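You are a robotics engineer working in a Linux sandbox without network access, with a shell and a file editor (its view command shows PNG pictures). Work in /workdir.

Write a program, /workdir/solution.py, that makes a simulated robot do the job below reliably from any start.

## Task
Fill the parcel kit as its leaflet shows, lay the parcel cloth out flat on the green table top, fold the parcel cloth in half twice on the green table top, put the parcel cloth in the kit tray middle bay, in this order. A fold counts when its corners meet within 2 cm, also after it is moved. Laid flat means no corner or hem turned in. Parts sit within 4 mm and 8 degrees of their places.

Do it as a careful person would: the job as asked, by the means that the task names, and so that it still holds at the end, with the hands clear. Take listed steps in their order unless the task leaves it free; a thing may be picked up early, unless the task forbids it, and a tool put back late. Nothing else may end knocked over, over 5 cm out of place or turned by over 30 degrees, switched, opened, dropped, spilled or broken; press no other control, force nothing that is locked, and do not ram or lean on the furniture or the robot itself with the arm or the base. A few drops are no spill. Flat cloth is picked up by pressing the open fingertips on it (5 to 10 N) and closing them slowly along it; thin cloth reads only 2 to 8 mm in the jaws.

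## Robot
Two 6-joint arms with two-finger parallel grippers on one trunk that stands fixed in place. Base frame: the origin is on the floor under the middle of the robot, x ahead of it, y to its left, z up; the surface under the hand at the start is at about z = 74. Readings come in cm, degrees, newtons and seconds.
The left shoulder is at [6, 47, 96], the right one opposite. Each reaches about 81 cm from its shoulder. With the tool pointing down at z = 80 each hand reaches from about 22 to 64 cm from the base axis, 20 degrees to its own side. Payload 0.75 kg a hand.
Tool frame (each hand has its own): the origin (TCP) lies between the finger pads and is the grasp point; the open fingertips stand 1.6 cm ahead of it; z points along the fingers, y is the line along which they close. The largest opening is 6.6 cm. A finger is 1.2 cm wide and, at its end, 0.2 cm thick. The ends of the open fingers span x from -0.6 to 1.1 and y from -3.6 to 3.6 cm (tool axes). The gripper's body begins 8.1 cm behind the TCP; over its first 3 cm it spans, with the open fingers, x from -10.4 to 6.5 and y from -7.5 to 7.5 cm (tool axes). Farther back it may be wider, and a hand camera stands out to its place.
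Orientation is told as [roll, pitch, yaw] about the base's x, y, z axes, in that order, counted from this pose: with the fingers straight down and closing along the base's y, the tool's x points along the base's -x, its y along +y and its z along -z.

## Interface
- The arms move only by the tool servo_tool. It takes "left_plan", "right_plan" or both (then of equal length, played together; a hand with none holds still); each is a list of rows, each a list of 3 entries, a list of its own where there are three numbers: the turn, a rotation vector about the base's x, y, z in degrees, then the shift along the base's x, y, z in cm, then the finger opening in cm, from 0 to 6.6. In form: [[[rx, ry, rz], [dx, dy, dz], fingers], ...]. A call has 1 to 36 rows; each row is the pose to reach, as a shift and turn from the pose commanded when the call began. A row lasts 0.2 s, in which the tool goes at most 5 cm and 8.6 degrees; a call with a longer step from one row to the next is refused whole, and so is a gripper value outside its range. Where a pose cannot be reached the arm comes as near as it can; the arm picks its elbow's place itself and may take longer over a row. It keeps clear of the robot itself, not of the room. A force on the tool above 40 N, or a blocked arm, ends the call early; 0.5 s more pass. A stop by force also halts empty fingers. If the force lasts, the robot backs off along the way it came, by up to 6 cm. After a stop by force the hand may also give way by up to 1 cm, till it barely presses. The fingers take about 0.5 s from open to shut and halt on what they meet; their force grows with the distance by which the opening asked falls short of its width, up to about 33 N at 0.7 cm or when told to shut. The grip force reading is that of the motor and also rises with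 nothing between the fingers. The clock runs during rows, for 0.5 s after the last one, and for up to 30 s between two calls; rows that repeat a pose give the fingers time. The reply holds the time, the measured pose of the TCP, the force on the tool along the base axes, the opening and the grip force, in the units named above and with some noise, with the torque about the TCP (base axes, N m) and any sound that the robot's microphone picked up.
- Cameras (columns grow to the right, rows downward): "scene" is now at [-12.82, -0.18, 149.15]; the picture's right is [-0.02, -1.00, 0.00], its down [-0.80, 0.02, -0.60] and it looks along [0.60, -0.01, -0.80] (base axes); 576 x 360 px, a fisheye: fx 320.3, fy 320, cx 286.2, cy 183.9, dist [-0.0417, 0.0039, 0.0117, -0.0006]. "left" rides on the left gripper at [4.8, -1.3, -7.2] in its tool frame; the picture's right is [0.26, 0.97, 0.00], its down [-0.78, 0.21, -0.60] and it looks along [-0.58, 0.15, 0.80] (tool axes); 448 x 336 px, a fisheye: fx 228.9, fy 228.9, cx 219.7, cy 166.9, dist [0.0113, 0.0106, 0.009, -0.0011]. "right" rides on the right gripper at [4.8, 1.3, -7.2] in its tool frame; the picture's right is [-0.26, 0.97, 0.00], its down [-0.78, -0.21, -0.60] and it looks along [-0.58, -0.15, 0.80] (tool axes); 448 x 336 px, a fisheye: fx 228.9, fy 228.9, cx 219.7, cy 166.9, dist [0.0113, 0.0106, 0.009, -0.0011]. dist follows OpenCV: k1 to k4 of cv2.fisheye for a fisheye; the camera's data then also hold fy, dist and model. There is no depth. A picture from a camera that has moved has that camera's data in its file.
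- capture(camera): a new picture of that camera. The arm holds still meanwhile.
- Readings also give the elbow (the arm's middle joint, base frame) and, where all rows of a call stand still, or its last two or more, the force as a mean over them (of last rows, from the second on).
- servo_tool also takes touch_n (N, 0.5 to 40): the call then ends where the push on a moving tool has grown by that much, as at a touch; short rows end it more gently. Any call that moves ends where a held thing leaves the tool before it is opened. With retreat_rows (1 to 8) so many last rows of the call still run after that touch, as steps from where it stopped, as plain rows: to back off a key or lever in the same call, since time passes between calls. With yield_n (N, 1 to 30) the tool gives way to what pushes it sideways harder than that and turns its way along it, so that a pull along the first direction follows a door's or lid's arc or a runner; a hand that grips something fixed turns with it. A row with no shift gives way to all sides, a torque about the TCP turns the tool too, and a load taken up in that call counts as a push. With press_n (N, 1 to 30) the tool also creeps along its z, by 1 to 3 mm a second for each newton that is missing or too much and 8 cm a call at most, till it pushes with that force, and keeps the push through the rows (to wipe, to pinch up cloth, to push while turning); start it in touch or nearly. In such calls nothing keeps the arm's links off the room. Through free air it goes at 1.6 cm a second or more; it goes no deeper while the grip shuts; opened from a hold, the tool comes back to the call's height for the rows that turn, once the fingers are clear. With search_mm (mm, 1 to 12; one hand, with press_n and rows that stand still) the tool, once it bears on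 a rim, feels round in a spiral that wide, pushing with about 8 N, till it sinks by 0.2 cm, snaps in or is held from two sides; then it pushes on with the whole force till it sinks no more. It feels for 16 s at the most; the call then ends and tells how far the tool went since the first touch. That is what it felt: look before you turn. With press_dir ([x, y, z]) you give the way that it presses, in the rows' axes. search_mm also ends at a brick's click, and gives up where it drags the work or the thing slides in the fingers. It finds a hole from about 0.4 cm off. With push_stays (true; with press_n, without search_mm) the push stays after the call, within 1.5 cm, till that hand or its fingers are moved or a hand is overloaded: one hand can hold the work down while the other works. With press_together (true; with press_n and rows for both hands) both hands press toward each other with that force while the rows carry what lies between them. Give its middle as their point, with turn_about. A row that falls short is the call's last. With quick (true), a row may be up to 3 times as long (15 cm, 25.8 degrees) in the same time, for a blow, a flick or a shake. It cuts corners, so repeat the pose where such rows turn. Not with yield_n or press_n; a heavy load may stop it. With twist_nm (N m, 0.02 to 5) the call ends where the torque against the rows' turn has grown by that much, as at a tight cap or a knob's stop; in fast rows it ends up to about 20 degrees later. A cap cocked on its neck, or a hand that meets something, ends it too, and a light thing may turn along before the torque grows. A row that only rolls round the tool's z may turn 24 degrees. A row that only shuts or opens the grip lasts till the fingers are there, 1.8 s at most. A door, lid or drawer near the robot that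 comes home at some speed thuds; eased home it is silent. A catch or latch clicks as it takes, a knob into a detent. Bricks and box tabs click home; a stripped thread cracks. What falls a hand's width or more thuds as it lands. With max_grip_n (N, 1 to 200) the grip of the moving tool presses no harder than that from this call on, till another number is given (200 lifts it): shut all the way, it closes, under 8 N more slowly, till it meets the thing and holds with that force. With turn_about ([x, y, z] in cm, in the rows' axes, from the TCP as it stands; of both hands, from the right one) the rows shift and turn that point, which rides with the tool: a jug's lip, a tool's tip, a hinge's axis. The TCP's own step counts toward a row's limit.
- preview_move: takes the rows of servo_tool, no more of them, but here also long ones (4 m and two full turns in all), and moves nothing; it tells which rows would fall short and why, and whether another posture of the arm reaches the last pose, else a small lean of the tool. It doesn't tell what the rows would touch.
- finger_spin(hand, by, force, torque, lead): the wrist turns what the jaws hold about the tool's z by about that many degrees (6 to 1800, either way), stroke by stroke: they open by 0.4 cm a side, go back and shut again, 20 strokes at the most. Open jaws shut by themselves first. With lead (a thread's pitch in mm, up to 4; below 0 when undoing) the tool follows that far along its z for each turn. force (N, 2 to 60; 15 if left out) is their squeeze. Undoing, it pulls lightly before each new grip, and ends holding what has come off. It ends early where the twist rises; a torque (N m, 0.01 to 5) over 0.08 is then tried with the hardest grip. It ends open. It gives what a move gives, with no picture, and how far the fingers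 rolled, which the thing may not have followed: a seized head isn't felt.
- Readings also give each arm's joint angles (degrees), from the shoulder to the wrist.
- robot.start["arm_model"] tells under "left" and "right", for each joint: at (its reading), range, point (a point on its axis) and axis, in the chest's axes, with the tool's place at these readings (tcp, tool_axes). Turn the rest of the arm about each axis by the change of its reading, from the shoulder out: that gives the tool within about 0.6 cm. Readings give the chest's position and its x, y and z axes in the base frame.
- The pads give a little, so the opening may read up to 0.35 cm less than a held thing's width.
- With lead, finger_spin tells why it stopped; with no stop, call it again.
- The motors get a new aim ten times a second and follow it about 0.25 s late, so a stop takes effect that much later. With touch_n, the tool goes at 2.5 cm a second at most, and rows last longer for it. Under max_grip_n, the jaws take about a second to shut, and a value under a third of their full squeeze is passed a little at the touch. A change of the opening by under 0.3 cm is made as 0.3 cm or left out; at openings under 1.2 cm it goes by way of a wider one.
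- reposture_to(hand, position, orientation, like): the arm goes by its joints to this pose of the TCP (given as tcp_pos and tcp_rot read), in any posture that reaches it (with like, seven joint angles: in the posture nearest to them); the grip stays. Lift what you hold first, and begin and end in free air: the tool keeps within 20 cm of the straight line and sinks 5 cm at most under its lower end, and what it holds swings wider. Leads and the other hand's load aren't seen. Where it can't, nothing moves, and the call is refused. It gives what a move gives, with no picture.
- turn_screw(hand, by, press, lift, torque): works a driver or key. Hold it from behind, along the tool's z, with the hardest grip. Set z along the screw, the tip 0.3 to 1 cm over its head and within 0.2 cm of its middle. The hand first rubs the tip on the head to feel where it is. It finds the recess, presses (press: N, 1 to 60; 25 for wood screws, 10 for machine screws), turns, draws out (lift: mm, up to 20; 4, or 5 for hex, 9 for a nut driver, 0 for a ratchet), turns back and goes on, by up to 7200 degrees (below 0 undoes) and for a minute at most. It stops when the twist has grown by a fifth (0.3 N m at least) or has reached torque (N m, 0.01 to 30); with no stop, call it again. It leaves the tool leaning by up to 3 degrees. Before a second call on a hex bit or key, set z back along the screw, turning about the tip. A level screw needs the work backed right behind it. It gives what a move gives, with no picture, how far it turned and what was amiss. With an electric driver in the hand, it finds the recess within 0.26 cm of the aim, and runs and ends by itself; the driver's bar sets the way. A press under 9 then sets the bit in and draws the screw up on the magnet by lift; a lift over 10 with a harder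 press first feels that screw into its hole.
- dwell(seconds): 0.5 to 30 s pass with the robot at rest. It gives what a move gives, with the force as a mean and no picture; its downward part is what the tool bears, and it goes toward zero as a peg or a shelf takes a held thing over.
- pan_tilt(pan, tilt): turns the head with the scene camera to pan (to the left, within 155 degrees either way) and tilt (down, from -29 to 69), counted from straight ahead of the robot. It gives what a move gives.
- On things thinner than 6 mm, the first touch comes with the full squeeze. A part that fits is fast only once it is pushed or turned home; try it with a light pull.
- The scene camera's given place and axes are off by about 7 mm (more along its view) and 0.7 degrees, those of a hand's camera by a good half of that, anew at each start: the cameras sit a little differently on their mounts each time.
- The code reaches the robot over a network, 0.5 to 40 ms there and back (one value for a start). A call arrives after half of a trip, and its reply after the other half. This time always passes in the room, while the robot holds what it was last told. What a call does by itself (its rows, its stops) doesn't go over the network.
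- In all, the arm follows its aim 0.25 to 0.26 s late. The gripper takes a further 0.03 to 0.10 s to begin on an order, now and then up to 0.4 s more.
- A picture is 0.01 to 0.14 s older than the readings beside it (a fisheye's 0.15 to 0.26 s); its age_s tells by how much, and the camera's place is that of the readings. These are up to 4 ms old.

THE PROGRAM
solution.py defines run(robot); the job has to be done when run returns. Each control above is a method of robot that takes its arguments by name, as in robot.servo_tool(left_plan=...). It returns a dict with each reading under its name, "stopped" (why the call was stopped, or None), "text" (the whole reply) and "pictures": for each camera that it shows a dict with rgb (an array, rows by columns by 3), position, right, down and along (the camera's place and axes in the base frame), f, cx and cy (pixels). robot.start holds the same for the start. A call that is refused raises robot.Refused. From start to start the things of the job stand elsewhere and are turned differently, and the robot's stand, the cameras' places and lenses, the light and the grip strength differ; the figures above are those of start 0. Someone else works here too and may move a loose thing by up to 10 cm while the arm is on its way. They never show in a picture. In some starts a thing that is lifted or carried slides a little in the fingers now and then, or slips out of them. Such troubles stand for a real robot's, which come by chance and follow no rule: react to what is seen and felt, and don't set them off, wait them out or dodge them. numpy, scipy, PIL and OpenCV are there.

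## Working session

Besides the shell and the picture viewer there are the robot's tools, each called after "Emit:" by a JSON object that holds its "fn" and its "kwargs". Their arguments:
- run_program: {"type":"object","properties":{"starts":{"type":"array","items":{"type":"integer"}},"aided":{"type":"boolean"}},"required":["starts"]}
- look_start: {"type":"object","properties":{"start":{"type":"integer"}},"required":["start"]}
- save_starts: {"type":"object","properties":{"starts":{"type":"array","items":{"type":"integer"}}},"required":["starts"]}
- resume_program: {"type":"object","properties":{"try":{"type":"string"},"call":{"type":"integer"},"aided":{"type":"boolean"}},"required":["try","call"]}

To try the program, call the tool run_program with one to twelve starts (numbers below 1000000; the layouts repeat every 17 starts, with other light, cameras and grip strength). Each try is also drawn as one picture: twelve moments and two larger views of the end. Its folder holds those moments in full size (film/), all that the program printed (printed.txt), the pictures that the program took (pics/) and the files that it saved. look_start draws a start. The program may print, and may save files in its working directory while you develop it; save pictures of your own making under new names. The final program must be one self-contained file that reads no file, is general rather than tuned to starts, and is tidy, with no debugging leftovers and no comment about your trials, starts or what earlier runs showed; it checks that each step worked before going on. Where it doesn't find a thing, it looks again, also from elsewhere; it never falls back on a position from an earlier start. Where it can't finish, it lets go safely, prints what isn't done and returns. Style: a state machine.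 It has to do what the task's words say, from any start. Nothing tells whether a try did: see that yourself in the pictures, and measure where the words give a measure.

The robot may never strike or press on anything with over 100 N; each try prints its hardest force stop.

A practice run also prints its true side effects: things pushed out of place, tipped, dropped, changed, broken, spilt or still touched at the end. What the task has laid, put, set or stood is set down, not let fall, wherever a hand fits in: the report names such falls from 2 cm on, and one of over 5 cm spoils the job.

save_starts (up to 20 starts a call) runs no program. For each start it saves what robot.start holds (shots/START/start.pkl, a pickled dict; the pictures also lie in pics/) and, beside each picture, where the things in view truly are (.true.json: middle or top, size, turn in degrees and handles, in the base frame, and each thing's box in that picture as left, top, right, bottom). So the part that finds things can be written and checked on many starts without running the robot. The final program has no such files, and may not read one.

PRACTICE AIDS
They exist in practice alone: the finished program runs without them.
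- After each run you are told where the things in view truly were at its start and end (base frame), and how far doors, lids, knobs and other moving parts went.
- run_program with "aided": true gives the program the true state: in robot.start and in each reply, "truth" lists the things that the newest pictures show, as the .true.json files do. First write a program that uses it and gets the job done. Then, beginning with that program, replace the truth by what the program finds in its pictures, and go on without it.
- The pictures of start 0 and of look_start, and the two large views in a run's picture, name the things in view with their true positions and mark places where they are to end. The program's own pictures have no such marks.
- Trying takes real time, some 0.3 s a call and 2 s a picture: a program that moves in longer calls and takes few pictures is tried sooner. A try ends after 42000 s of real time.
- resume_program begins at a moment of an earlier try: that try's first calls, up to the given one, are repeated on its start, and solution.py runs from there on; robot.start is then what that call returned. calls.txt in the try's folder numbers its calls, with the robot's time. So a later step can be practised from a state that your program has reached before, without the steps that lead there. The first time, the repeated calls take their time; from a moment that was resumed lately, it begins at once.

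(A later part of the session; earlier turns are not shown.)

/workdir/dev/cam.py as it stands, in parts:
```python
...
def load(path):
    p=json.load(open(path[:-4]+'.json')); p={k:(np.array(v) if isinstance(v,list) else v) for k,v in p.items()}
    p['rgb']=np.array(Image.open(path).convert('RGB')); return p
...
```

```bash
cd /workdir && cat src/z_job.py dev/dbg.py dev/e1.py dev/build.py dev/m.py dev/fake.py
```

```text
# ---------------------------------------------------------------- the job

class Job:
    """The state machine. Each state gives the name of the next one."""

    PATIENCE = 14

    def __init__(self, robot):
        self.rig = Rig(robot)
        self.finder = Finder(self.rig)
        self.kit = Kit(self.rig, self.finder)
        self.calibrated = False
        self.views = []

    @property
    def carrier(self):
        return next((arm for arm in self.rig.arms[::-1] if arm.load), None)

    @property
    def progress(self):
        return sum(slot.thing is not None for slot in self.kit.slots)

    def wake(self):
        rig = self.rig
        rig.call("pan_tilt", pan=-3, tilt=52)
        rig.must({arm: arm.line(arm.tcp, pose(pos(arm.tcp) * (0, 1, 0) + (28, 0, 106), DOWN)) for arm in rig.arms})
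        rig.park(*rig.arms)
        return "calibrate"

    def calibrate(self):
        self.finder.overview()
        snap('scene', self.finder.scene)  # DBG
        self.views = self.finder.calibrate()
        self.calibrated = True
        return "survey"

    def survey(self):
        self.finder.look_around(self.views)
        for t in self.finder.parts: log(t.shape.name, t.T, dbg.truth(t) if t.T is not None else '')  # DBG
        self.views = []
        return "take"

    def take(self):
        return self.kit.take() if self.kit.slot else "finish"

    def pass_on(self):
        self.kit.pass_block()
        return "seat"

    def set_down(self):
        self.kit.set_down(self.carrier)
        return "take"

    def seat(self):
        self.kit.seat()
        return "take"

    def recover(self):
        """Frees the hands, looks at everything anew, and goes back to the step that is due."""
        rig, finder, kit = self.rig, self.finder, self.kit
        for arm in rig.arms[::-1]:
            if arm.load and not holds(arm, arm.load.shape):
                if rig.other(arm).load is None:
                    arm.load.T = arm.tcp @ arm.held
                    finder.lose(arm.load)
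                arm.load = None
        if rig.left.load and rig.right.load:
            kit.let_go(rig.left, OPEN, 8)
        for arm in rig.arms:
            if not arm.load and arm.grip < 1:
                rig.fingers({arm: OPEN})
            rig.rise(arm)
        if not self.calibrated:
            rig.park(*rig.arms)
            return "calibrate"
        if not self.carrier:
            kit.check_slot()
        rig.park(*rig.arms)
        tray = finder.tray.T
        finder.refresh(finder.overview())
        snap('recover', finder.scene)  # DBG
        if not self.carrier:
            finder.look_around([finder.scene], (False, True), finder.trace)
            return "take"
        moved = norm(pos(finder.tray.T) - pos(tray)) > 1
        return "seat" if moved and self.carrier is rig.right and self.carrier.load.standing else "set down"

    def finish(self):
        self.rig.park(*self.rig.arms)
        return "done"

    STATES = {"wake": wake, "calibrate": calibrate, "survey": survey, "take": take, "pass on": pass_on,
              "set down": set_down, "seat": seat, "recover": recover, "finish": finish}

    def run(self, state="wake"):
        idle = 0
        while state != "done" and idle < self.PATIENCE:
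            dbg.mark(self, state, globals())  # DBG
            progress = self.progress
            try:
                state = self.STATES[state](self)
            except Retry as problem:
                print(f"{state}: {problem}")
                log('RETRY', problem)  # DBG
                state = "recover"
            idle = 0 if self.progress > progress else idle + 1


def run(robot):
    if (again := dbg.resumed(robot, globals())): return again[0].run(again[1])  # DBG
    Job(robot).run()
import numpy as np, pickle, cv2, time, os
from PIL import Image
np.set_printoptions(suppress=True,linewidth=220,precision=2)
QUIET=[False]; ECHO=[False]; STATE={'t':0,'n':0}
def fmt(a):
    if isinstance(a,np.ndarray) and a.shape==(4,4):
        return 'P(%.2f %.2f %.2f|x %.1f|z %.3f %.3f %.3f)'%(*a[:3,3],np.degrees(np.arctan2(a[1,0],a[0,0])),*a[:3,2])
    if isinstance(a,(float,np.floating)): return '%.2f'%a
    if isinstance(a,(list,tuple)): return '('+' '.join(fmt(x) for x in a)+')'
    return str(a)
def log(*a):
    s='[%d %.0f] '%(STATE['n'],STATE['t'])+' '.join(fmt(x) for x in a)
    if ECHO[0]: print(s)
    elif not QUIET[0]:
        with open('log.txt','a') as f: f.write(s+'\n')
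def keep(name,obj):
    if ECHO[0] or QUIET[0]: return
    os.makedirs('keep',exist_ok=True)
    pickle.dump(obj,open('keep/%s.pkl'%name,'wb'))
def overlay(view,items=(),z=1):
    im=view.rgb.copy(); im[view.hidden>0]=im[view.hidden>0]//2+np.uint8([0,0,50])
    im=cv2.resize(im,None,fx=z,fy=z,interpolation=cv2.INTER_CUBIC)
    for k,it in enumerate(items):
        P=it[0].edges(it[1],view.eye)[0] if isinstance(it,tuple) else np.reshape(it,(-1,3))
        for u in (view.pixel(P)+.5)*z-.5: cv2.circle(im,(int(round(u[0])),int(round(u[1]))),1 if isinstance(it,tuple) else 2,[(0,255,255),(255,255,0),(255,0,255)][k%3],-1)
    return im
def snap(name,view,items=()):
    if ECHO[0] or QUIET[0]: return
    os.makedirs('dbg',exist_ok=True)
    im=view if isinstance(view,np.ndarray) else overlay(view,items,2)
    Image.fromarray(im).save('dbg/%04d_%s.jpg'%(STATE['n'],name.replace(' ','_')),quality=90)
def truth(thing):
    """the true entry nearest to a thing's supposed middle, as text"""
    try:
        T=thing.T;m=thing.middle if hasattr(thing.shape,'length') else T[:3,3]-T[:3,2]*thing.shape.half[2]
        t=min((t for t in STATE['truth'] if t['name']==thing.shape.name),key=lambda t:np.linalg.norm(t['centre']-m))
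        return 'mine-true %s true %s yaw %s tilt %s'%((m-t['centre']).round(2),t['centre'],t.get('yaw'),t.get('tilt'))
    except Exception as e: return ''
def _shared(G): return {k:v for k,v in G.items() if k in ('TRAY','BLACK','PINK','REEL','BOTTLE','CANDLE','WAX','SEAL','LEAFLET')}
def checkpoint(job,state,G):
    if ECHO[0] or QUIET[0]: return
    ids={id(v):k for k,v in _shared(G).items()};ids[id(job.rig.robot)]='robot'
    class P(pickle.Pickler):
        def persistent_id(s,o):
            if isinstance(o,type) and G.get(o.__name__) is o: return 'class '+o.__name__
            return ids.get(id(o))
        def reducer_override(s,o):
            if type(o).__name__=='View': return (object.__new__,(type(o),),dict(o.__dict__,maps=None))
            return NotImplemented
    os.makedirs('keep',exist_ok=True)
    P(open('keep/ck%04d.pkl'%STATE['n'],'wb'),2).dump((job,state,dict(STATE)))
def restore(path,robot,G):
    class U(pickle.Unpickler):
        def persistent_load(s,k): return robot if k=='robot' else G[k[6:]] if k.startswith('class ') else G[k]
    job,state,st=U(open(path,'rb')).load();STATE.update(st)
    return job,state
def resumed(robot,G):
    """(job,state) if this run is a resume; dev/resume.json maps 'time' of the moment to a checkpoint"""
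    import glob,json
    if robot.start.get('time',0)<1: return None
    best=None
    for d in open('/workdir/dev/resume.txt').read().split():
        for l in open(f'/workdir/runs/{d}/log.txt'):
            if ' CHECKPOINT ' in l:
                w=l.split();k=w.index('CHECKPOINT');miss=abs(float(w[k+2])-robot.start['left_tcp_pos'][0])+abs(float(w[k+3])-robot.start['right_tcp_pos'][1])+abs(float(w[k+4])-robot.start['time'])/20
                if best is None or miss<=best[0]: best=(miss,f'/workdir/runs/{d}/keep/ck%04d.pkl'%int(w[k+1]))
    job,state=restore(best[1],robot,G);log('resumed',best)
    return job,state
def mark(job,state,G):
    log('STATE',state,'CHECKPOINT',STATE['n'],job.rig.left.fk(job.rig.left.q)[0,3],job.rig.right.fk(job.rig.right.q)[1,3],float(STATE['t']))
    checkpoint(job,state,G)
# first cloth experiment (aided)
import os
SEED=int(os.getcwd().split('start')[-1].split('_')[0]) if 'start' in os.getcwd() else 0
def tc():
    return next(t for t in dbg.STATE['truth'] if t['name']=='parcel cloth')
def shot(rig,name,*arms):
    for a in arms or (None,):
        v=rig.picture(a); snap(name+'_'+(a.name if a else 'scene'),v.rgb)
        t=next((t for t in dbg.STATE['truth'] if t['name']=='parcel cloth'),None)
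        keep('view%04d_%s'%(dbg.STATE['n'],name),dict(rgb=v.rgb,lens=v.lens,frame=v.frame,hidden=v.hidden,reference=v.reference,arm=a and a.name,truth=dbg.STATE['truth'],tcps=[b.tcp for b in rig.arms]))
    log('shot',name,t and (t['own_corners'],t['lies_open'],t['top_z']),'w',rig.left.width,rig.right.width,'tcp',pos(rig.left.tcp),pos(rig.right.tcp))
def reach(job,arm,point,across,opening,tol=(0,)):
    yaw,pitch=mesh([heading(across)+90+k+t for k in (0,180) for t in tol],(0,-15,15,-30,30,-45,45,-55)).T
    R=tool(yaw,pitch); P=pose(on_table(point)-R@np.array([.25,0,TIP]),R); P[:,2,3]+=TABLE-lowest_tip(P)
    c=job.kit.effort(arm,shifted(P,.3*Z),shifted(P,7*Z),opening,[job.finder.cloth])+(pitch/30)**2+np.abs(wrap(yaw-heading(across)-90,180))/40
    if not np.isfinite(c.min()): raise Retry('no reach')
    return P[c.argmin()]
def pinch(job,goals,opening,depth=.8):
    rig=job.rig
    for a in goals: a.grip=opening
    rig.go_all({a:shifted(T,7*Z) for a,T in goals.items()})
    shot(rig,'above',*goals)
    rig.glide({a:[shifted(T,1.2*Z)] for a,T in goals.items()})
    log('air',[(a.force,) for a in goals])
    rig.glide({a:[shifted(T,-depth*Z)] for a,T in goals.items()},.6,free=False)
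    log('pressed',[(pos(a.tcp)-pos(T),a.force) for a,T in goals.items()])
    rig.shut_slowly(list(goals))
    log('shut',[(pos(a.tcp)-pos(T),a.force,a.width) for a,T in goals.items()])
    rig.glide({a:[shifted(T,4*Z)] for a,T in goals.items()},1.0)
    shot(rig,'pinched',*goals)
def bias(job):
    return np.array([0,0,0.])
def experiment(job):
    rig,f=job.rig,job.finder; L,R=rig.arms
    rig.park(L,R); f.overview(); shot(rig,'heap')
    C=np.array(tc()['own_corners']); mid=np.array(tc()['centre'])
    for k,(arm,off) in enumerate(((L,(-3,4)),(L,(5,4)),(R,(-3,-4)),(R,(6,-3)))):
        g=rig.viewpoint(arm,on_table(mid[:2]+off),27)
        if g is not None:
            rig.park(rig.other(arm)); rig.go(arm,g); shot(rig,'heap',arm)
    rig.park(L,R); shot(rig,'heap')
    pairs=[(k,(k+1)%4) for k in range(4)]
    i,j=min(pairs,key=lambda p:C[list(p),0].sum())
    if C[i,1]<C[j,1]: i,j=j,i
    goals={};inward={}
    for a,k in ((L,i),(R,j)):
        d=inward[a]=unit((mid-C[k])*(1,1,0))
        goals[a]=reach(job,a,C[k]+(1.0 if SEED%2 else 2.3)*d,d if SEED%2 else np.cross(Z,d),4.0,(0,-20,20,-40,40,-65,65))
    log('corners',i,j,goals[L],goals[R])
    pinch(job,goals,4.0)
    f.cloth.T=None
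    yc=max(-4,f.tray.T[1,3]+15.6+19)
    far=min(pos(f.leaflet.T)[0]-5,48)
    Rs={}
    for a,s in ((L,1),(R,-1)):
        y0=heading(-a.tcp[:3,1])-(-90); y0=heading(a.tcp[:3,1])-90
        spin=wrap(-35*s-heading(inward[a]))
        Rs[a]=tool(y0+spin)
        if a.ik(pose((far,yc+13*s,106),Rs[a]))[1]<0 or abs(a.ik(pose((far,yc+13*s,106),Rs[a]))[0][5]-a.joints[5])>150: Rs[a]=tool(y0)
    at=lambda x,half,z:{a:pose((x,yc+s*half,z),Rs[a]) for a,s in ((L,1),(R,-1))}
    rig.glide({a:[shifted(a.tcp,10*Z),T] for a,T in at(38,11,108).items()},2.5)
    shot(rig,'hang'); shot(rig,'hang',L,R)
    for half in np.arange(12,21,.75):
        g=at(38,half,108); rig.glide({a:[T] for a,T in g.items()},1.0,free=False)
        lag=2*half-(L.tcp[1,3]-R.tcp[1,3]); log('stretch',2*half,lag,L.force,R.force,L.width,R.width,tc()['own_corners'])
        if lag>.8: break
    half-=lag/2+.2
    shot(rig,'taut'); shot(rig,'taut',L,R)
    S=2*half+3; near=max(f.front+3,23)
    far=min(far,near+S-3)
    seq=[at(far,half,TABLE+S+2),at(far,half,TABLE+S-2),at((far+near)/2+3,half,TABLE+S/2),at(near+5,half,TABLE+6),at(near,half,TABLE+2.6)]
    rig.glide({a:[g[a] for g in seq] for a in (L,R)},2.0,free=False)
    shot(rig,'laid'); shot(rig,'laid',L,R)
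    rig.fingers({L:3.5,R:3.5}); rig.glide({a:[shifted(a.tcp,8*Z)] for a in (L,R)}); shot(rig,'free',L,R)
    rig.park(L,R); shot(rig,'flat')
    C=np.array(tc()['own_corners']); mid=C.mean(0)
    log('sides',norm(C-np.roll(C,1,0)))
    i,j=max(pairs,key=lambda p:C[list(p),0].sum())
    if C[i,1]<C[j,1]: i,j=j,i
    goals={};way={}
    for a,k,o in ((L,i,j),(R,j,i)):
        partner=next(n for n in ((k+1)%4,(k+3)%4) if n!=o)
        d=unit((mid-C[k])*(1,1,0)); way[a]=(C[partner]-C[k])*(1,1,0)
        mode=SEED%3
        goals[a]=reach(job,a,C[k]+(1.2,2.2,2.2)[mode]*d,(d,np.cross(Z,unit(way[a])),unit(way[a]))[mode],4.0,(0,-15,15,-40,40))
    log('fold',SEED%3,goals[L],goals[R])
    pinch(job,goals,4.0)
    n=norm(way[L])
    rig.glide({a:[shifted(goals[a],s*way[a]+h*Z) for s,h in ((.15,.22*n),(.45,.36*n),(.75,.25*n),(.88,1.5))] for a in (L,R)},2.0,free=False)
    shot(rig,'over'); shot(rig,'over',L,R)
    rig.fingers({L:3.5,R:3.5}); rig.glide({a:[shifted(a.tcp,8*Z)] for a in (L,R)}); shot(rig,'free',L,R)
    rig.park(L,R); shot(rig,'folded')
    for arm in (L,R):
        g=rig.viewpoint(arm,on_table(np.array(tc()['centre'])[:2]+(0,8 if arm is L else -8)),27)
        if g is not None:
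            rig.park(rig.other(arm)); rig.go(arm,g); shot(rig,'folded',arm)
def finish(job):
    try: experiment(job)
    except Retry as e: print('cloth',e); log('RETRY',e)
    return 'done'
Job.STATES['finish']=finish
import glob,sys,re
# usage: build.py [final | driver.py]
src=''.join(open(f).read() for f in sorted(glob.glob('/workdir/src/*.py')))
open('/workdir/dev/lib.py','w').write(src)
a=sys.argv[1] if len(sys.argv)>1 else None
if a=='final': src=''.join(l for l in src.splitlines(True) if not l.rstrip().endswith('# DBG'))
elif a and a!='dev': src+='\n\n'+open(a).read()
if a: open('/workdir/solution.py','w').write(src)
# usage: m.py run cols scale pattern...   montage of dbg pictures
import sys,glob; sys.path.insert(0,'/workdir/dev')
from cam import *
run,cols,scale=sys.argv[1],int(sys.argv[2]),float(sys.argv[3])
fs=[f for p in sys.argv[4:] for f in sorted(glob.glob(f'/workdir/runs/{run}/{p}' if '/' in p else f'/workdir/runs/{run}/dbg/*{p}*'))]
mont([np.array(Image.open(f).convert('RGB')) for f in fs],cols,'/workdir/pics/a.png',scale,[f.split('/')[-3][-8:]+' '+f.split('/')[-1] for f in fs]);print(len(fs))
# kinematic stand-in for the robot, to catch coding errors
import sys,pickle,json; sys.path.insert(0,'/workdir/dev')
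import dbg; dbg.ECHO[0]=True
import numpy as np
def make(G,s):
    import t11
    for k in ('Rig','Finder','Kit','View','LEAFLET','Heap','Chart'): setattr(t11,k,G[k])
    rig,f,kit=t11.build(s); start=rig.robot.start
    truth=json.load(open(f'/workdir/shots/{s}/pics/000_scene.true.json'))['things']
    from scipy.spatial.transform import Rotation as Ro
    class Fake:
        class Refused(Exception): pass
        def __init__(s): s.start=start; s.T={a.name:a.park.copy() for a in rig.arms}; s.w={a.name:6.6 for a in rig.arms}; s.t=0
        def reply(s,**k):
            r=dict(time=s.t,stopped=None,text='',truth=truth,**k)
            for n,T in s.T.items():
                r[n+'_tcp_pos']=T[:3,3].tolist(); r[n+'_tcp_rot']=Ro.from_matrix(T[:3,:3]@G['DOWN']).as_euler('xyz',True).tolist(); r[n+'_gripper_width']=max(s.w[n],.35); r[n+'_contact_force']=[0,0,0]
            return r
        def servo_tool(s,left_plan=None,right_plan=None,**o):
            for n,p in (('left',left_plan),('right',right_plan)):
                if p:
                    assert len(p)<=36
                    a=np.array([[0]*6]+[r[0]+r[1] for r in p]); d=np.diff(a,axis=0); assert G['norm'](d[:,3:]).max()<5.01 and G['norm'](d[:,:3]).max()<8.7
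                    s.T[n]=G['pose'](s.T[n][:3,3]+p[-1][1],G['rot'](p[-1][0])@s.T[n][:3,:3]); s.w[n]=p[-1][2]
            s.t+=.5+.2*len(left_plan or right_plan); return s.reply()
        def capture(s,camera): return s.reply(pictures={camera:start['pictures'][camera]})
        def pan_tilt(s,**k): return s.reply()
        def dwell(s,**k): return s.reply()
    rig.robot=Fake()
    for a in rig.arms: a.command=a.park.copy(); a.trail[:]=0; a.learn=lambda m:None
    job=G['Job'].__new__(G['Job']); job.__init__(rig.robot); job.rig,job.finder,job.kit=rig,f,kit
    while kit.slot:
        sl=kit.slot; t=next(t for t in rig.things if t.shape is not None and getattr(t.shape,'name','')==sl.shape.name and not t.placed); t.T,t.placed,sl.thing=sl.T,True,t
    return job
if __name__=='__main__':
    G={'__name__':'x'}; exec(compile(open('/workdir/solution.py').read(),'/workdir/solution.py','exec'),G)
    for s in eval(sys.argv[1]):
        job=make(G,s); print('==',s,job.STATES[sys.argv[2] if len(sys.argv)>2 else 'finish'](job))
```

```bash
cd /workdir && ls runs/009_start0/dbg | grep -v -E 'spot|inspect|host|shows' ; ls runs/009_start2/dbg | grep -v -E 'spot|inspect|host|shows'; ls runs/009_start5/dbg | grep -v -E 'spot|inspect|host|shows'; grep -n -A60 'STATE finish' runs/009_start0/log.txt | cut -c1-330; ls shots; cat dev/cam.py
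```

```text
0004_scene.jpg
0048_pass.jpg
0081_pass.jpg
0092_recover.jpg
0109_recover.jpg
0172_recover.jpg
0380_heap_scene.jpg
0382_heap_left.jpg
0384_heap_left.jpg
0387_heap_right.jpg
0389_heap_right.jpg
0391_heap_scene.jpg
0393_above_left.jpg
0394_above_right.jpg
0399_pinched_left.jpg
0400_pinched_right.jpg
0402_hang_scene.jpg
0403_hang_left.jpg
0404_hang_right.jpg
0415_taut_scene.jpg
0416_taut_left.jpg
0417_taut_right.jpg
0419_laid_scene.jpg
0420_laid_left.jpg
0421_laid_right.jpg
0424_free_left.jpg
0425_free_right.jpg
0427_flat_scene.jpg
0004_scene.jpg
0048_pass.jpg
0080_recover.jpg
0119_pass.jpg
0148_recover.jpg
0352_heap_scene.jpg
0355_heap_left.jpg
0357_heap_left.jpg
0361_heap_right.jpg
0363_heap_right.jpg
0365_heap_scene.jpg
0368_above_left.jpg
0369_above_right.jpg
0374_pinched_left.jpg
0375_pinched_right.jpg
0377_hang_scene.jpg
0378_hang_left.jpg
0379_hang_right.jpg
0392_taut_scene.jpg
0393_taut_left.jpg
0394_taut_right.jpg
0396_laid_scene.jpg
0397_laid_left.jpg
0398_laid_right.jpg
0407_free_left.jpg
0408_free_right.jpg
0413_flat_scene.jpg
0004_scene.jpg
0047_pass.jpg
0078_pass.jpg
0222_recover.jpg
0304_recover.jpg
0306_heap_scene.jpg
0309_heap_left.jpg
0311_heap_left.jpg
0315_heap_right.jpg
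0317_heap_right.jpg
0319_heap_scene.jpg
0322_above_left.jpg
0323_above_right.jpg
0328_pinched_left.jpg
0329_pinched_right.jpg
0331_hang_scene.jpg
0332_hang_left.jpg
0333_hang_right.jpg
0346_taut_scene.jpg
0347_taut_left.jpg
0348_taut_right.jpg
0350_laid_scene.jpg
0351_laid_left.jpg
0352_laid_right.jpg
0361_free_left.jpg
0362_free_right.jpg
0367_flat_scene.jpg
345:[377 720] STATE finish CHECKPOINT 377 24.82 -45.50 720.30
346-[379 723] slab kit tray 131 0.38 P(33.35 -32.62 77.76|x 0.2|z 0.020 0.004 1.000)
347-[380 723] shot heap (((35.90 17.70 74.20) (47.00 14.50 74.10) (61.20 4.00 74.10) (42.10 -6.30 74.10)) 0.33 79.10) w 4.52 3.30 tcp [ 23.82  57.92 106.07] [ 23.94 -57.97 105.95]
348-[382 729] shot heap (((35.90 17.70 74.20) (47.00 14.50 74.10) (61.20 4.00 74.10) (42.10 -6.30 74.10)) 0.33 79.10) w 4.52 3.30 tcp [43.41  7.75 92.77] [ 24.   -58.01 106.07]
349-[384 732] shot heap (((35.90 17.70 74.20) (47.00 14.50 74.10) (61.20 4.00 74.10) (42.10 -6.30 74.10)) 0.33 79.10) w 4.52 3.30 tcp [48.93  8.75 92.4 ] [ 24.01 -58.02 106.11]
350-[387 744] shot heap (((35.90 17.70 74.20) (47.00 14.50 74.10) (61.20 4.00 74.10) (42.10 -6.30 74.10)) 0.33 79.10) w 4.52 3.30 tcp [ 24.13  58.04 106.13] [43.78 -4.57 91.33]
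351-[389 745] shot heap (((35.90 17.70 74.20) (47.00 14.50 74.10) (61.20 4.00 74.10) (42.10 -6.30 74.10)) 0.33 79.10) w 4.52 3.30 tcp [ 24.12  58.01 106.12] [50.98 -3.43 90.87]
352-[391 751] shot heap (((35.90 17.70 74.20) (47.00 14.50 74.10) (61.20 4.00 74.10) (42.10 -6.30 74.10)) 0.33 79.10) w 4.52 3.30 tcp [ 24.08  58.   106.08] [ 23.91 -58.01 106.02]
353-[391 751] corners 0 3 P(37.69 15.88 75.60|x 134.4|z 0.000 0.000 -1.000) P(42.72 -4.26 75.83|x -106.9|z 0.075 0.248 -0.966)
354-[394 757] shot above (((35.90 17.70 74.20) (47.00 14.50 74.10) (61.20 4.00 74.10) (42.10 -6.30 74.10)) 0.33 79.10) w 4.03 3.99 tcp [37.71 16.   82.56] [42.65 -4.31 82.97]
355-[395 759] air (([-3.8  4.   2.6]) ([-2.8 -2.5  2.3]))
356-[396 761] pressed (([ 0.52 -0.38  0.33] [-5.5  3.7 15.6]) ([0.22 0.38 0.08] [-6.1 -6.7  8.6]))
357-[397 770] shut (([ 0.92 -0.31  0.34] [-1.7  3.2 13.3] 0.26) ([0.59 0.34 0.14] [-3.4 -3.6  8.3] 0.20))
358-[400 772] shot pinched (((35.70 17.40 78.50) (47.00 14.50 74.10) (60.40 2.50 74.10) (42.00 -6.50 78.10)) 0.32 79.40) w 0.26 0.20 tcp [37.53 16.12 79.33] [42.78 -4.27 79.51]
359-[402 776] shot hang (((36.10 13.60 107.00) (41.60 16.70 81.70) (37.50 -15.40 78.30) (37.30 -11.80 107.20)) 0.18 107.20) w 0.26 0.20 tcp [ 38.06  12.78 107.91] [ 38.02  -9.38 107.86]
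360-[404 776] shot hang (((36.10 13.60 107.00) (42.70 15.60 81.60) (36.10 -13.20 78.10) (37.40 -11.80 107.20)) 0.18 107.20) w 0.26 0.20 tcp [ 38.06  12.78 107.91] [ 38.02  -9.38 107.86]
361-[405 777] stretch 24.00 0.00 [  8.7 -10.    4.9] [ 9.7 11.3  6.5] 0.26 0.20 ((36.00 14.60 107.20) (40.70 17.80 81.80) (34.80 -13.60 78.30) (37.20 -12.70 107.30))
362-[406 778] stretch 25.50 0.03 [ 8.  -8.8  4.5] [ 8.7 11.2  5.4] 0.26 0.20 ((35.90 15.30 107.10) (40.80 18.20 81.70) (35.60 -15.00 78.30) (37.20 -13.50 107.40))
363-[407 780] stretch 27.00 0.03 [ 9.  -9.   4.4] [ 8.9 10.2  5.1] 0.26 0.20 ((36.00 16.10 107.20) (41.10 19.10 81.70) (35.10 -15.30 78.30) (37.20 -14.20 107.40))
364-[408 781] stretch 28.50 0.11 [ 8.1 -8.3  3.1] [ 8.5 10.8  5.7] 0.26 0.20 ((36.00 16.90 107.10) (40.50 19.90 81.60) (35.30 -16.10 78.30) (37.20 -14.90 107.40))
365-[409 782] stretch 30.00 0.03 [ 8.2 -8.2  4.6] [ 9.4 10.1  4.7] 0.26 0.20 ((36.00 17.60 107.20) (41.10 20.50 81.70) (35.20 -16.60 78.20) (37.10 -15.70 107.40))
366-[410 784] stretch 31.50 0.09 [ 7.7 -8.4  4.7] [8.8 9.7 4.9] 0.26 0.20 ((36.00 18.30 107.20) (41.20 20.80 81.60) (35.10 -17.00 78.20) (37.10 -16.40 107.40))
367-[411 785] stretch 33.00 0.10 [ 7.5 -8.1  4. ] [7.6 8.8 4.5] 0.26 0.20 ((36.00 19.10 107.20) (40.70 21.50 81.60) (35.20 -17.20 78.20) (37.10 -17.10 107.40))
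368-[412 786] stretch 34.50 0.15 [ 7.9 -7.   3.4] [8.1 8.2 4. ] 0.26 0.20 ((36.00 19.80 107.20) (41.10 21.70 81.50) (34.60 -17.40 78.20) (37.10 -17.90 107.40))
369-[413 788] stretch 36.00 0.22 [ 8.6 -6.7  3.9] [8.5 8.2 4.3] 0.26 0.20 ((36.00 20.50 107.20) (40.90 22.10 81.40) (35.40 -17.50 78.10) (37.10 -18.60 107.40))
370-[414 789] stretch 37.50 0.83 [ 6.8 -8.6  3.2] [ 8.3 10.8  4.1] 0.26 0.20 ((35.80 21.00 107.20) (40.60 22.50 81.50) (35.20 -17.50 78.00) (36.90 -19.00 107.30))
371-[415 789] shot taut (((35.80 21.00 107.20) (40.60 22.40 81.50) (35.20 -17.40 78.00) (36.90 -19.00 107.30)) 0.11 107.30) w 0.26 0.20 tcp [ 37.76  20.08 108.1 ] [ 37.65 -16.59 108.08]
372-[417 789] shot taut (((35.80 21.00 107.20) (40.70 22.40 81.40) (35.20 -17.40 78.00) (36.90 -19.00 107.30)) 0.11 107.30) w 0.26 0.20 tcp [ 37.76  20.08 108.1 ] [ 37.65 -16.59 108.08]
373-[419 796] shot laid (((20.90 20.80 75.80) (42.80 22.80 74.10) (43.00 -17.60 74.10) (21.70 -18.00 76.10)) 0.66 77.60) w 0.26 0.20 tcp [22.97 19.9  76.6 ] [ 22.94 -16.35  76.59]
374-[421 796] shot laid (((20.90 20.80 75.80) (42.80 22.80 74.10) (43.00 -17.60 74.10) (21.60 -18.00 76.10)) 0.66 77.60) w 0.26 0.20 tcp [22.97 19.9  76.6 ] [ 22.94 -16.35  76.59]
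375-[425 800] shot free (((20.80 21.60 75.00) (42.80 22.90 74.10) (42.90 -17.70 74.10) (21.60 -18.50 74.90)) 0.69 76.40) w 3.46 3.50 tcp [22.98 19.86 84.77] [ 22.96 -16.34  84.61]
376-[427 804] shot flat (((20.80 21.60 75.00) (42.80 22.90 74.10) (42.90 -17.70 74.10) (21.60 -18.50 74.90)) 0.69 76.40) w 3.46 3.50 tcp [ 23.97  58.01 106.17] [ 23.93 -57.93 106.06]
377-[427 804] sides [40.11 22.06 40.6  21.33]
378-[427 804] RETRY no reach
0
1
10
11
12
13
14
15
16
2
3
4
5
6
7
8
9
import numpy as np, cv2, json
from PIL import Image
def load(path):
    p=json.load(open(path[:-4]+'.json')); p={k:(np.array(v) if isinstance(v,list) else v) for k,v in p.items()}
    p['rgb']=np.array(Image.open(path).convert('RGB')); return p
def proj(p,X):
    X=np.asarray(X,float); d=X-p['position']
    x=d@p['right'];y=d@p['down'];z=d@p['along']
    r=np.hypot(x,y)+1e-12; th=np.arctan2(r,z); k=p['dist']
    td=th*(1+k[0]*th**2+k[1]*th**4+k[2]*th**6+k[3]*th**8)
    return np.stack([p['cx']+p['f']*td*x/r,p['cy']+p['fy']*td*y/r],-1)
def warp(p,o,u,v,w,h,interp=cv2.INTER_CUBIC):
    i,j=np.meshgrid(np.arange(w),np.arange(h))
    X=np.array(o)+i[...,None]*np.array(u)+j[...,None]*np.array(v)
    m=proj(p,X).astype(np.float32)
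    return cv2.remap(p['rgb'],m[...,0],m[...,1],interp)
def mont(ims,cols,path,scale=1.0,labels=None):
    ims=[cv2.resize(np.ascontiguousarray(i),None,fx=scale,fy=scale,interpolation=cv2.INTER_CUBIC if scale>1 else cv2.INTER_AREA) for i in ims]
    h=max(i.shape[0] for i in ims);w=max(i.shape[1] for i in ims)
    rows=(len(ims)+cols-1)//cols
    W=np.zeros((rows*h,cols*w,3),np.uint8)
    for k,i in enumerate(ims):
        if i.ndim==2: i=np.dstack([i]*3)
        i=i.copy()
        if labels: cv2.putText(i,str(labels[k]),(3,14),0,0.5,(255,255,0),1)
        W[k//cols*h:k//cols*h+i.shape[0],k%cols*w:k%cols*w+i.shape[1]]=i
    Image.fromarray(W).save(path)
```

```bash
cd /workdir && python3 - <<'E'
import json
for s in range(17):
    t=json.load(open(f'shots/{s}/pics/000_scene.true.json'))['things']
    c=[x for x in t if x['name']=='parcel cloth']
    if s==0: print(c)
    if c:
        c=c[0]; print(s,[round(v) for v in c['centre']],[round(v) for v in c.get('size',[])],[[round(v,1) for v in k] for k in c['own_corners']],c['lies_open'])
E
```

```text
[{'name': 'parcel cloth', 'centre': [46.1, 7.1, 75.7], 'corners': [[62.8, 6.5, 74.1], [40.3, 18.6, 76.4], [35.1, 14.5, 74.1], [50.9, -5.0, 74.1]], 'top_z': 79.3, 'own_corners': [[35.1, 14.5, 74.1], [46.9, 14.5, 74.1], [61.2, 4.0, 74.1], [42.1, -6.3, 74.1]], 'lies_open': 0.32, 'box': [228, 139, 309, 211]}]
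0 [46, 7, 76] [] [[35.1, 14.5, 74.1], [46.9, 14.5, 74.1], [61.2, 4.0, 74.1], [42.1, -6.3, 74.1]] 0.32
1 [50, -9, 76] [] [[39.7, -5.3, 74.1], [52.9, -4.4, 74.1], [65.2, -11.8, 74.1], [43.9, -18.6, 74.1]] 0.29
2 [48, -1, 76] [] [[36.9, 3.0, 74.1], [51.6, 6.9, 74.1], [60.7, -6.3, 74.1], [43.6, -14.5, 74.3]] 0.31
3 [48, -10, 76] [] [[36.3, -4.2, 74.1], [50.5, -5.1, 74.1], [65.4, -6.2, 74.1], [46.7, -25.4, 74.1]] 0.35
4 [53, -19, 76] [] [[43.5, -16.7, 74.1], [53.2, -10.1, 74.1], [69.5, -18.0, 74.1], [50.0, -32.6, 74.2]] 0.32
5 [47, -6, 76] [] [[37.2, -3.4, 74.1], [48.6, 1.3, 75.8], [61.5, -9.3, 74.1], [43.2, -18.3, 74.1]] 0.27
6 [49, -9, 76] [] [[41.0, -3.5, 74.1], [54.0, -3.9, 74.2], [65.0, -10.4, 74.1], [43.3, -20.0, 74.1]] 0.3
7 [49, -4, 76] [] [[37.7, 1.0, 74.1], [50.1, 1.9, 74.4], [61.8, -9.3, 74.1], [43.9, -18.6, 74.1]] 0.32
8 [52, -4, 76] [] [[41.2, 0.7, 74.1], [51.9, 5.8, 74.3], [65.0, -7.2, 74.1], [47.4, -17.0, 74.1]] 0.34
9 [49, -4, 76] [] [[39.8, -1.4, 74.1], [52.1, 0.6, 74.1], [63.4, -6.4, 74.1], [46.3, -16.3, 74.1]] 0.28
10 [46, -2, 76] [] [[36.4, 4.2, 74.1], [49.3, 4.1, 74.1], [62.0, -5.9, 74.1], [39.8, -15.1, 74.1]] 0.34
11 [46, -7, 76] [] [[36.6, -1.2, 74.1], [50.0, -3.1, 74.1], [62.5, -6.7, 74.1], [42.9, -20.1, 74.1]] 0.31
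12 [55, -6, 76] [] [[46.3, 1.2, 74.1], [58.4, -0.5, 74.1], [68.8, -11.8, 74.1], [47.3, -19.0, 74.1]] 0.33
13 [49, -13, 76] [] [[40.0, -7.3, 74.1], [52.5, -7.7, 74.1], [62.2, -18.0, 74.1], [47.2, -25.0, 74.1]] 0.32
14 [46, -6, 76] [] [[37.1, -0.6, 74.1], [49.9, 1.9, 75.1], [62.4, -4.8, 74.1], [40.7, -17.6, 74.4]] 0.31
15 [43, -12, 76] [] [[33.7, -7.9, 74.1], [47.0, -3.4, 74.3], [58.7, -14.0, 74.1], [45.5, -15.8, 75.9]] 0.26
16 [51, -6, 76] [] [[41.7, -1.6, 74.1], [53.7, 2.6, 74.8], [65.0, -8.8, 74.1], [46.8, -19.1, 74.1]] 0.3
```

```bash
cd /workdir && python3 dev/m.py 009_start0 4 0.9 0380 0382 0387 0393 0394 0399 0400 0402 0415 0416 0417 0419 0420 0424 0425 0427
```

```text
16
```

View /workdir/pics/a.png

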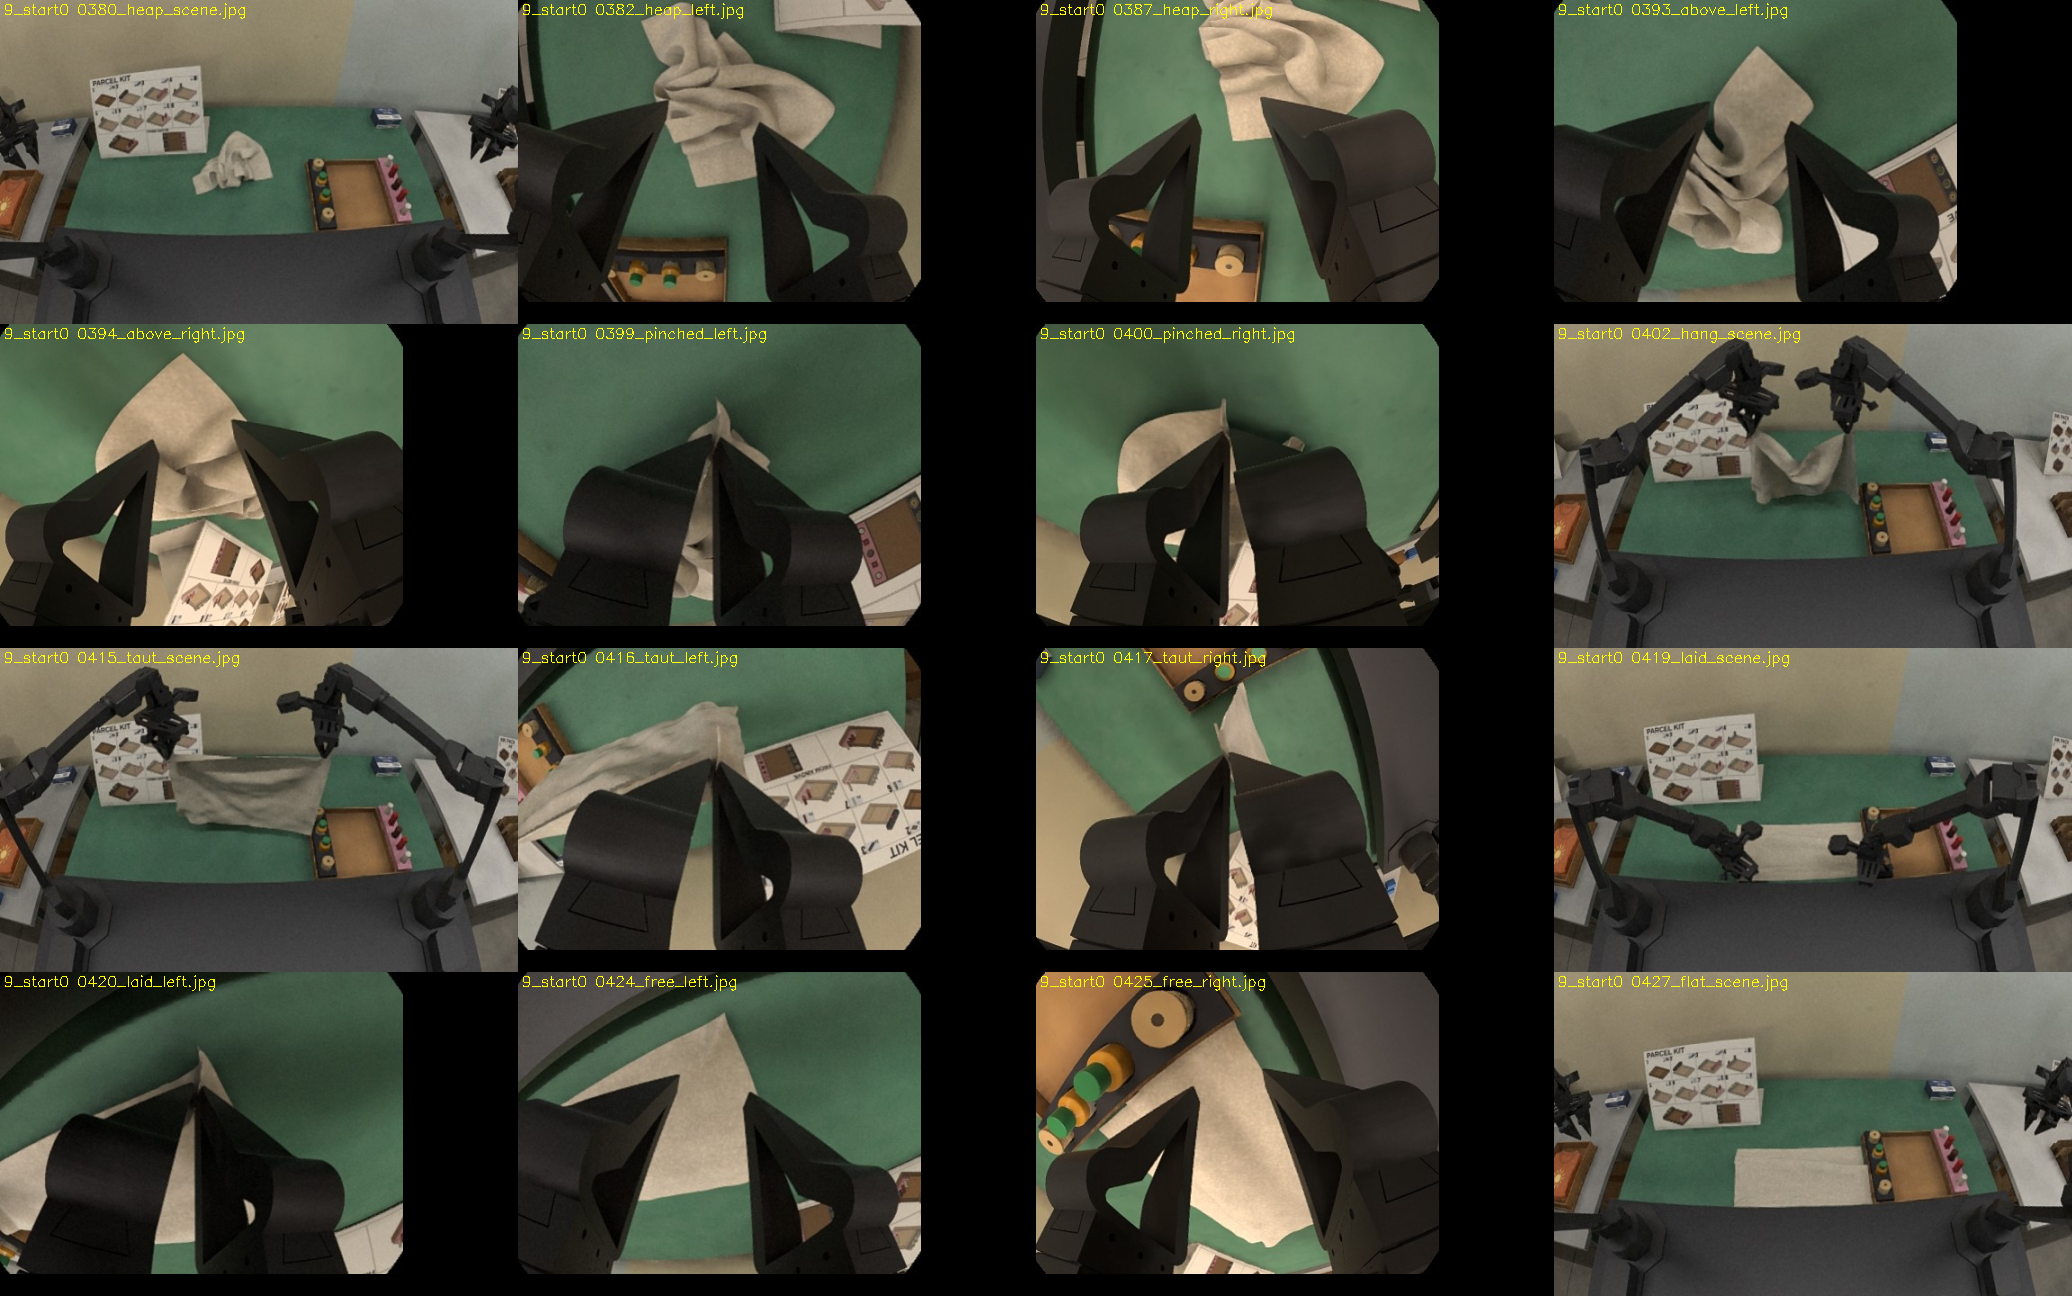

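```bash
cd /workdir && python3 dev/m.py '009_start[25]' 5 0.8 taut_scene pinched_ laid_left laid_right free_ flat_scene; for s in 2 5; do grep -A60 'STATE finish' runs/009_start$s/log.txt | grep -E 'shut|taut|laid|free|flat|sides' | cut -c1-260 | awk '!s[$4]++'; done
```

```text
16
[372 721] shut (([1.56 0.99 0.26] [-4.4  4.8  2.3] 0.43) ([ 1.36 -0.29  0.11] [-1.4  0.2  2.8] 0.35))
[392 742] shot taut (((36.60 16.60 105.80) (40.30 21.00 81.70) (46.80 19.30 75.30) (31.80 15.30 89.10)) 0.10 109.50) w 0.27 0.00 tcp [ 37.8   17.63 108.34] [ 37.92 -22.75 108.21]
[396 744] shot laid (((41.80 17.80 112.40) (45.00 22.90 88.50) (51.40 21.10 82.00) (36.80 16.90 95.80)) 0.10 116.20) w 0.27 0.00 tcp [ 42.97  18.89 114.99] [ 44.47 -22.69 115.36]
[408 752] shot free (((35.30 23.60 74.60) (47.20 23.10 74.50) (51.20 18.60 74.10) (37.70 11.10 74.30)) 0.17 81.90) w 3.48 3.51 tcp [ 42.81  19.03 115.9 ] [ 44.68 -22.87 115.44]
[413 757] shot flat (((35.30 23.60 74.60) (47.20 23.10 74.50) (51.20 18.60 74.10) (37.70 11.10 74.30)) 0.17 81.90) w 3.48 3.51 tcp [ 23.39  52.24 106.26] [ 24.33 -51.24 106.02]
[413 757] sides [12.73 11.91  6.03 15.44]
[326 615] shut (([ 0.49 -0.56  0.46] [-1.6  3.1  9.7] 0.00) ([ 0.43  0.58 -0.  ] [-1.5  0.3  8.8] 0.18))
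[346 637] shot taut (((25.20 -13.70 74.10) (51.00 -3.00 74.10) (32.40 -23.10 80.90) (37.50 -24.20 106.40)) 0.36 107.70) w 0.00 0.16 tcp [ 37.92  16.31 108.26] [ 37.99 -24.2  108.06]
[350 639] shot laid (((43.80 -26.30 77.80) (48.80 -14.80 74.10) (42.50 -25.60 89.60) (42.90 -24.20 115.70)) 0.18 117.00) w 0.00 0.16 tcp [ 41.35  18.34 115.86] [ 43.37 -24.27 117.18]
[362 645] shot free (((38.40 -30.00 74.10) (48.70 -14.60 74.10) (39.00 -29.40 74.20) (35.10 -25.30 75.10)) 0.22 79.40) w 3.49 3.46 tcp [ 41.18  18.79 116.62] [ 43.61 -24.32 117.14]
[367 652] shot flat (((38.40 -30.00 74.10) (48.70 -14.60 74.10) (39.00 -29.40 74.20) (35.10 -25.30 75.10)) 0.22 79.40) w 3.49 3.46 tcp [ 22.93  53.36 106.24] [ 24.44 -51.43 107.29]
[367 652] sides [ 5.83 18.53 17.7   5.73]
```

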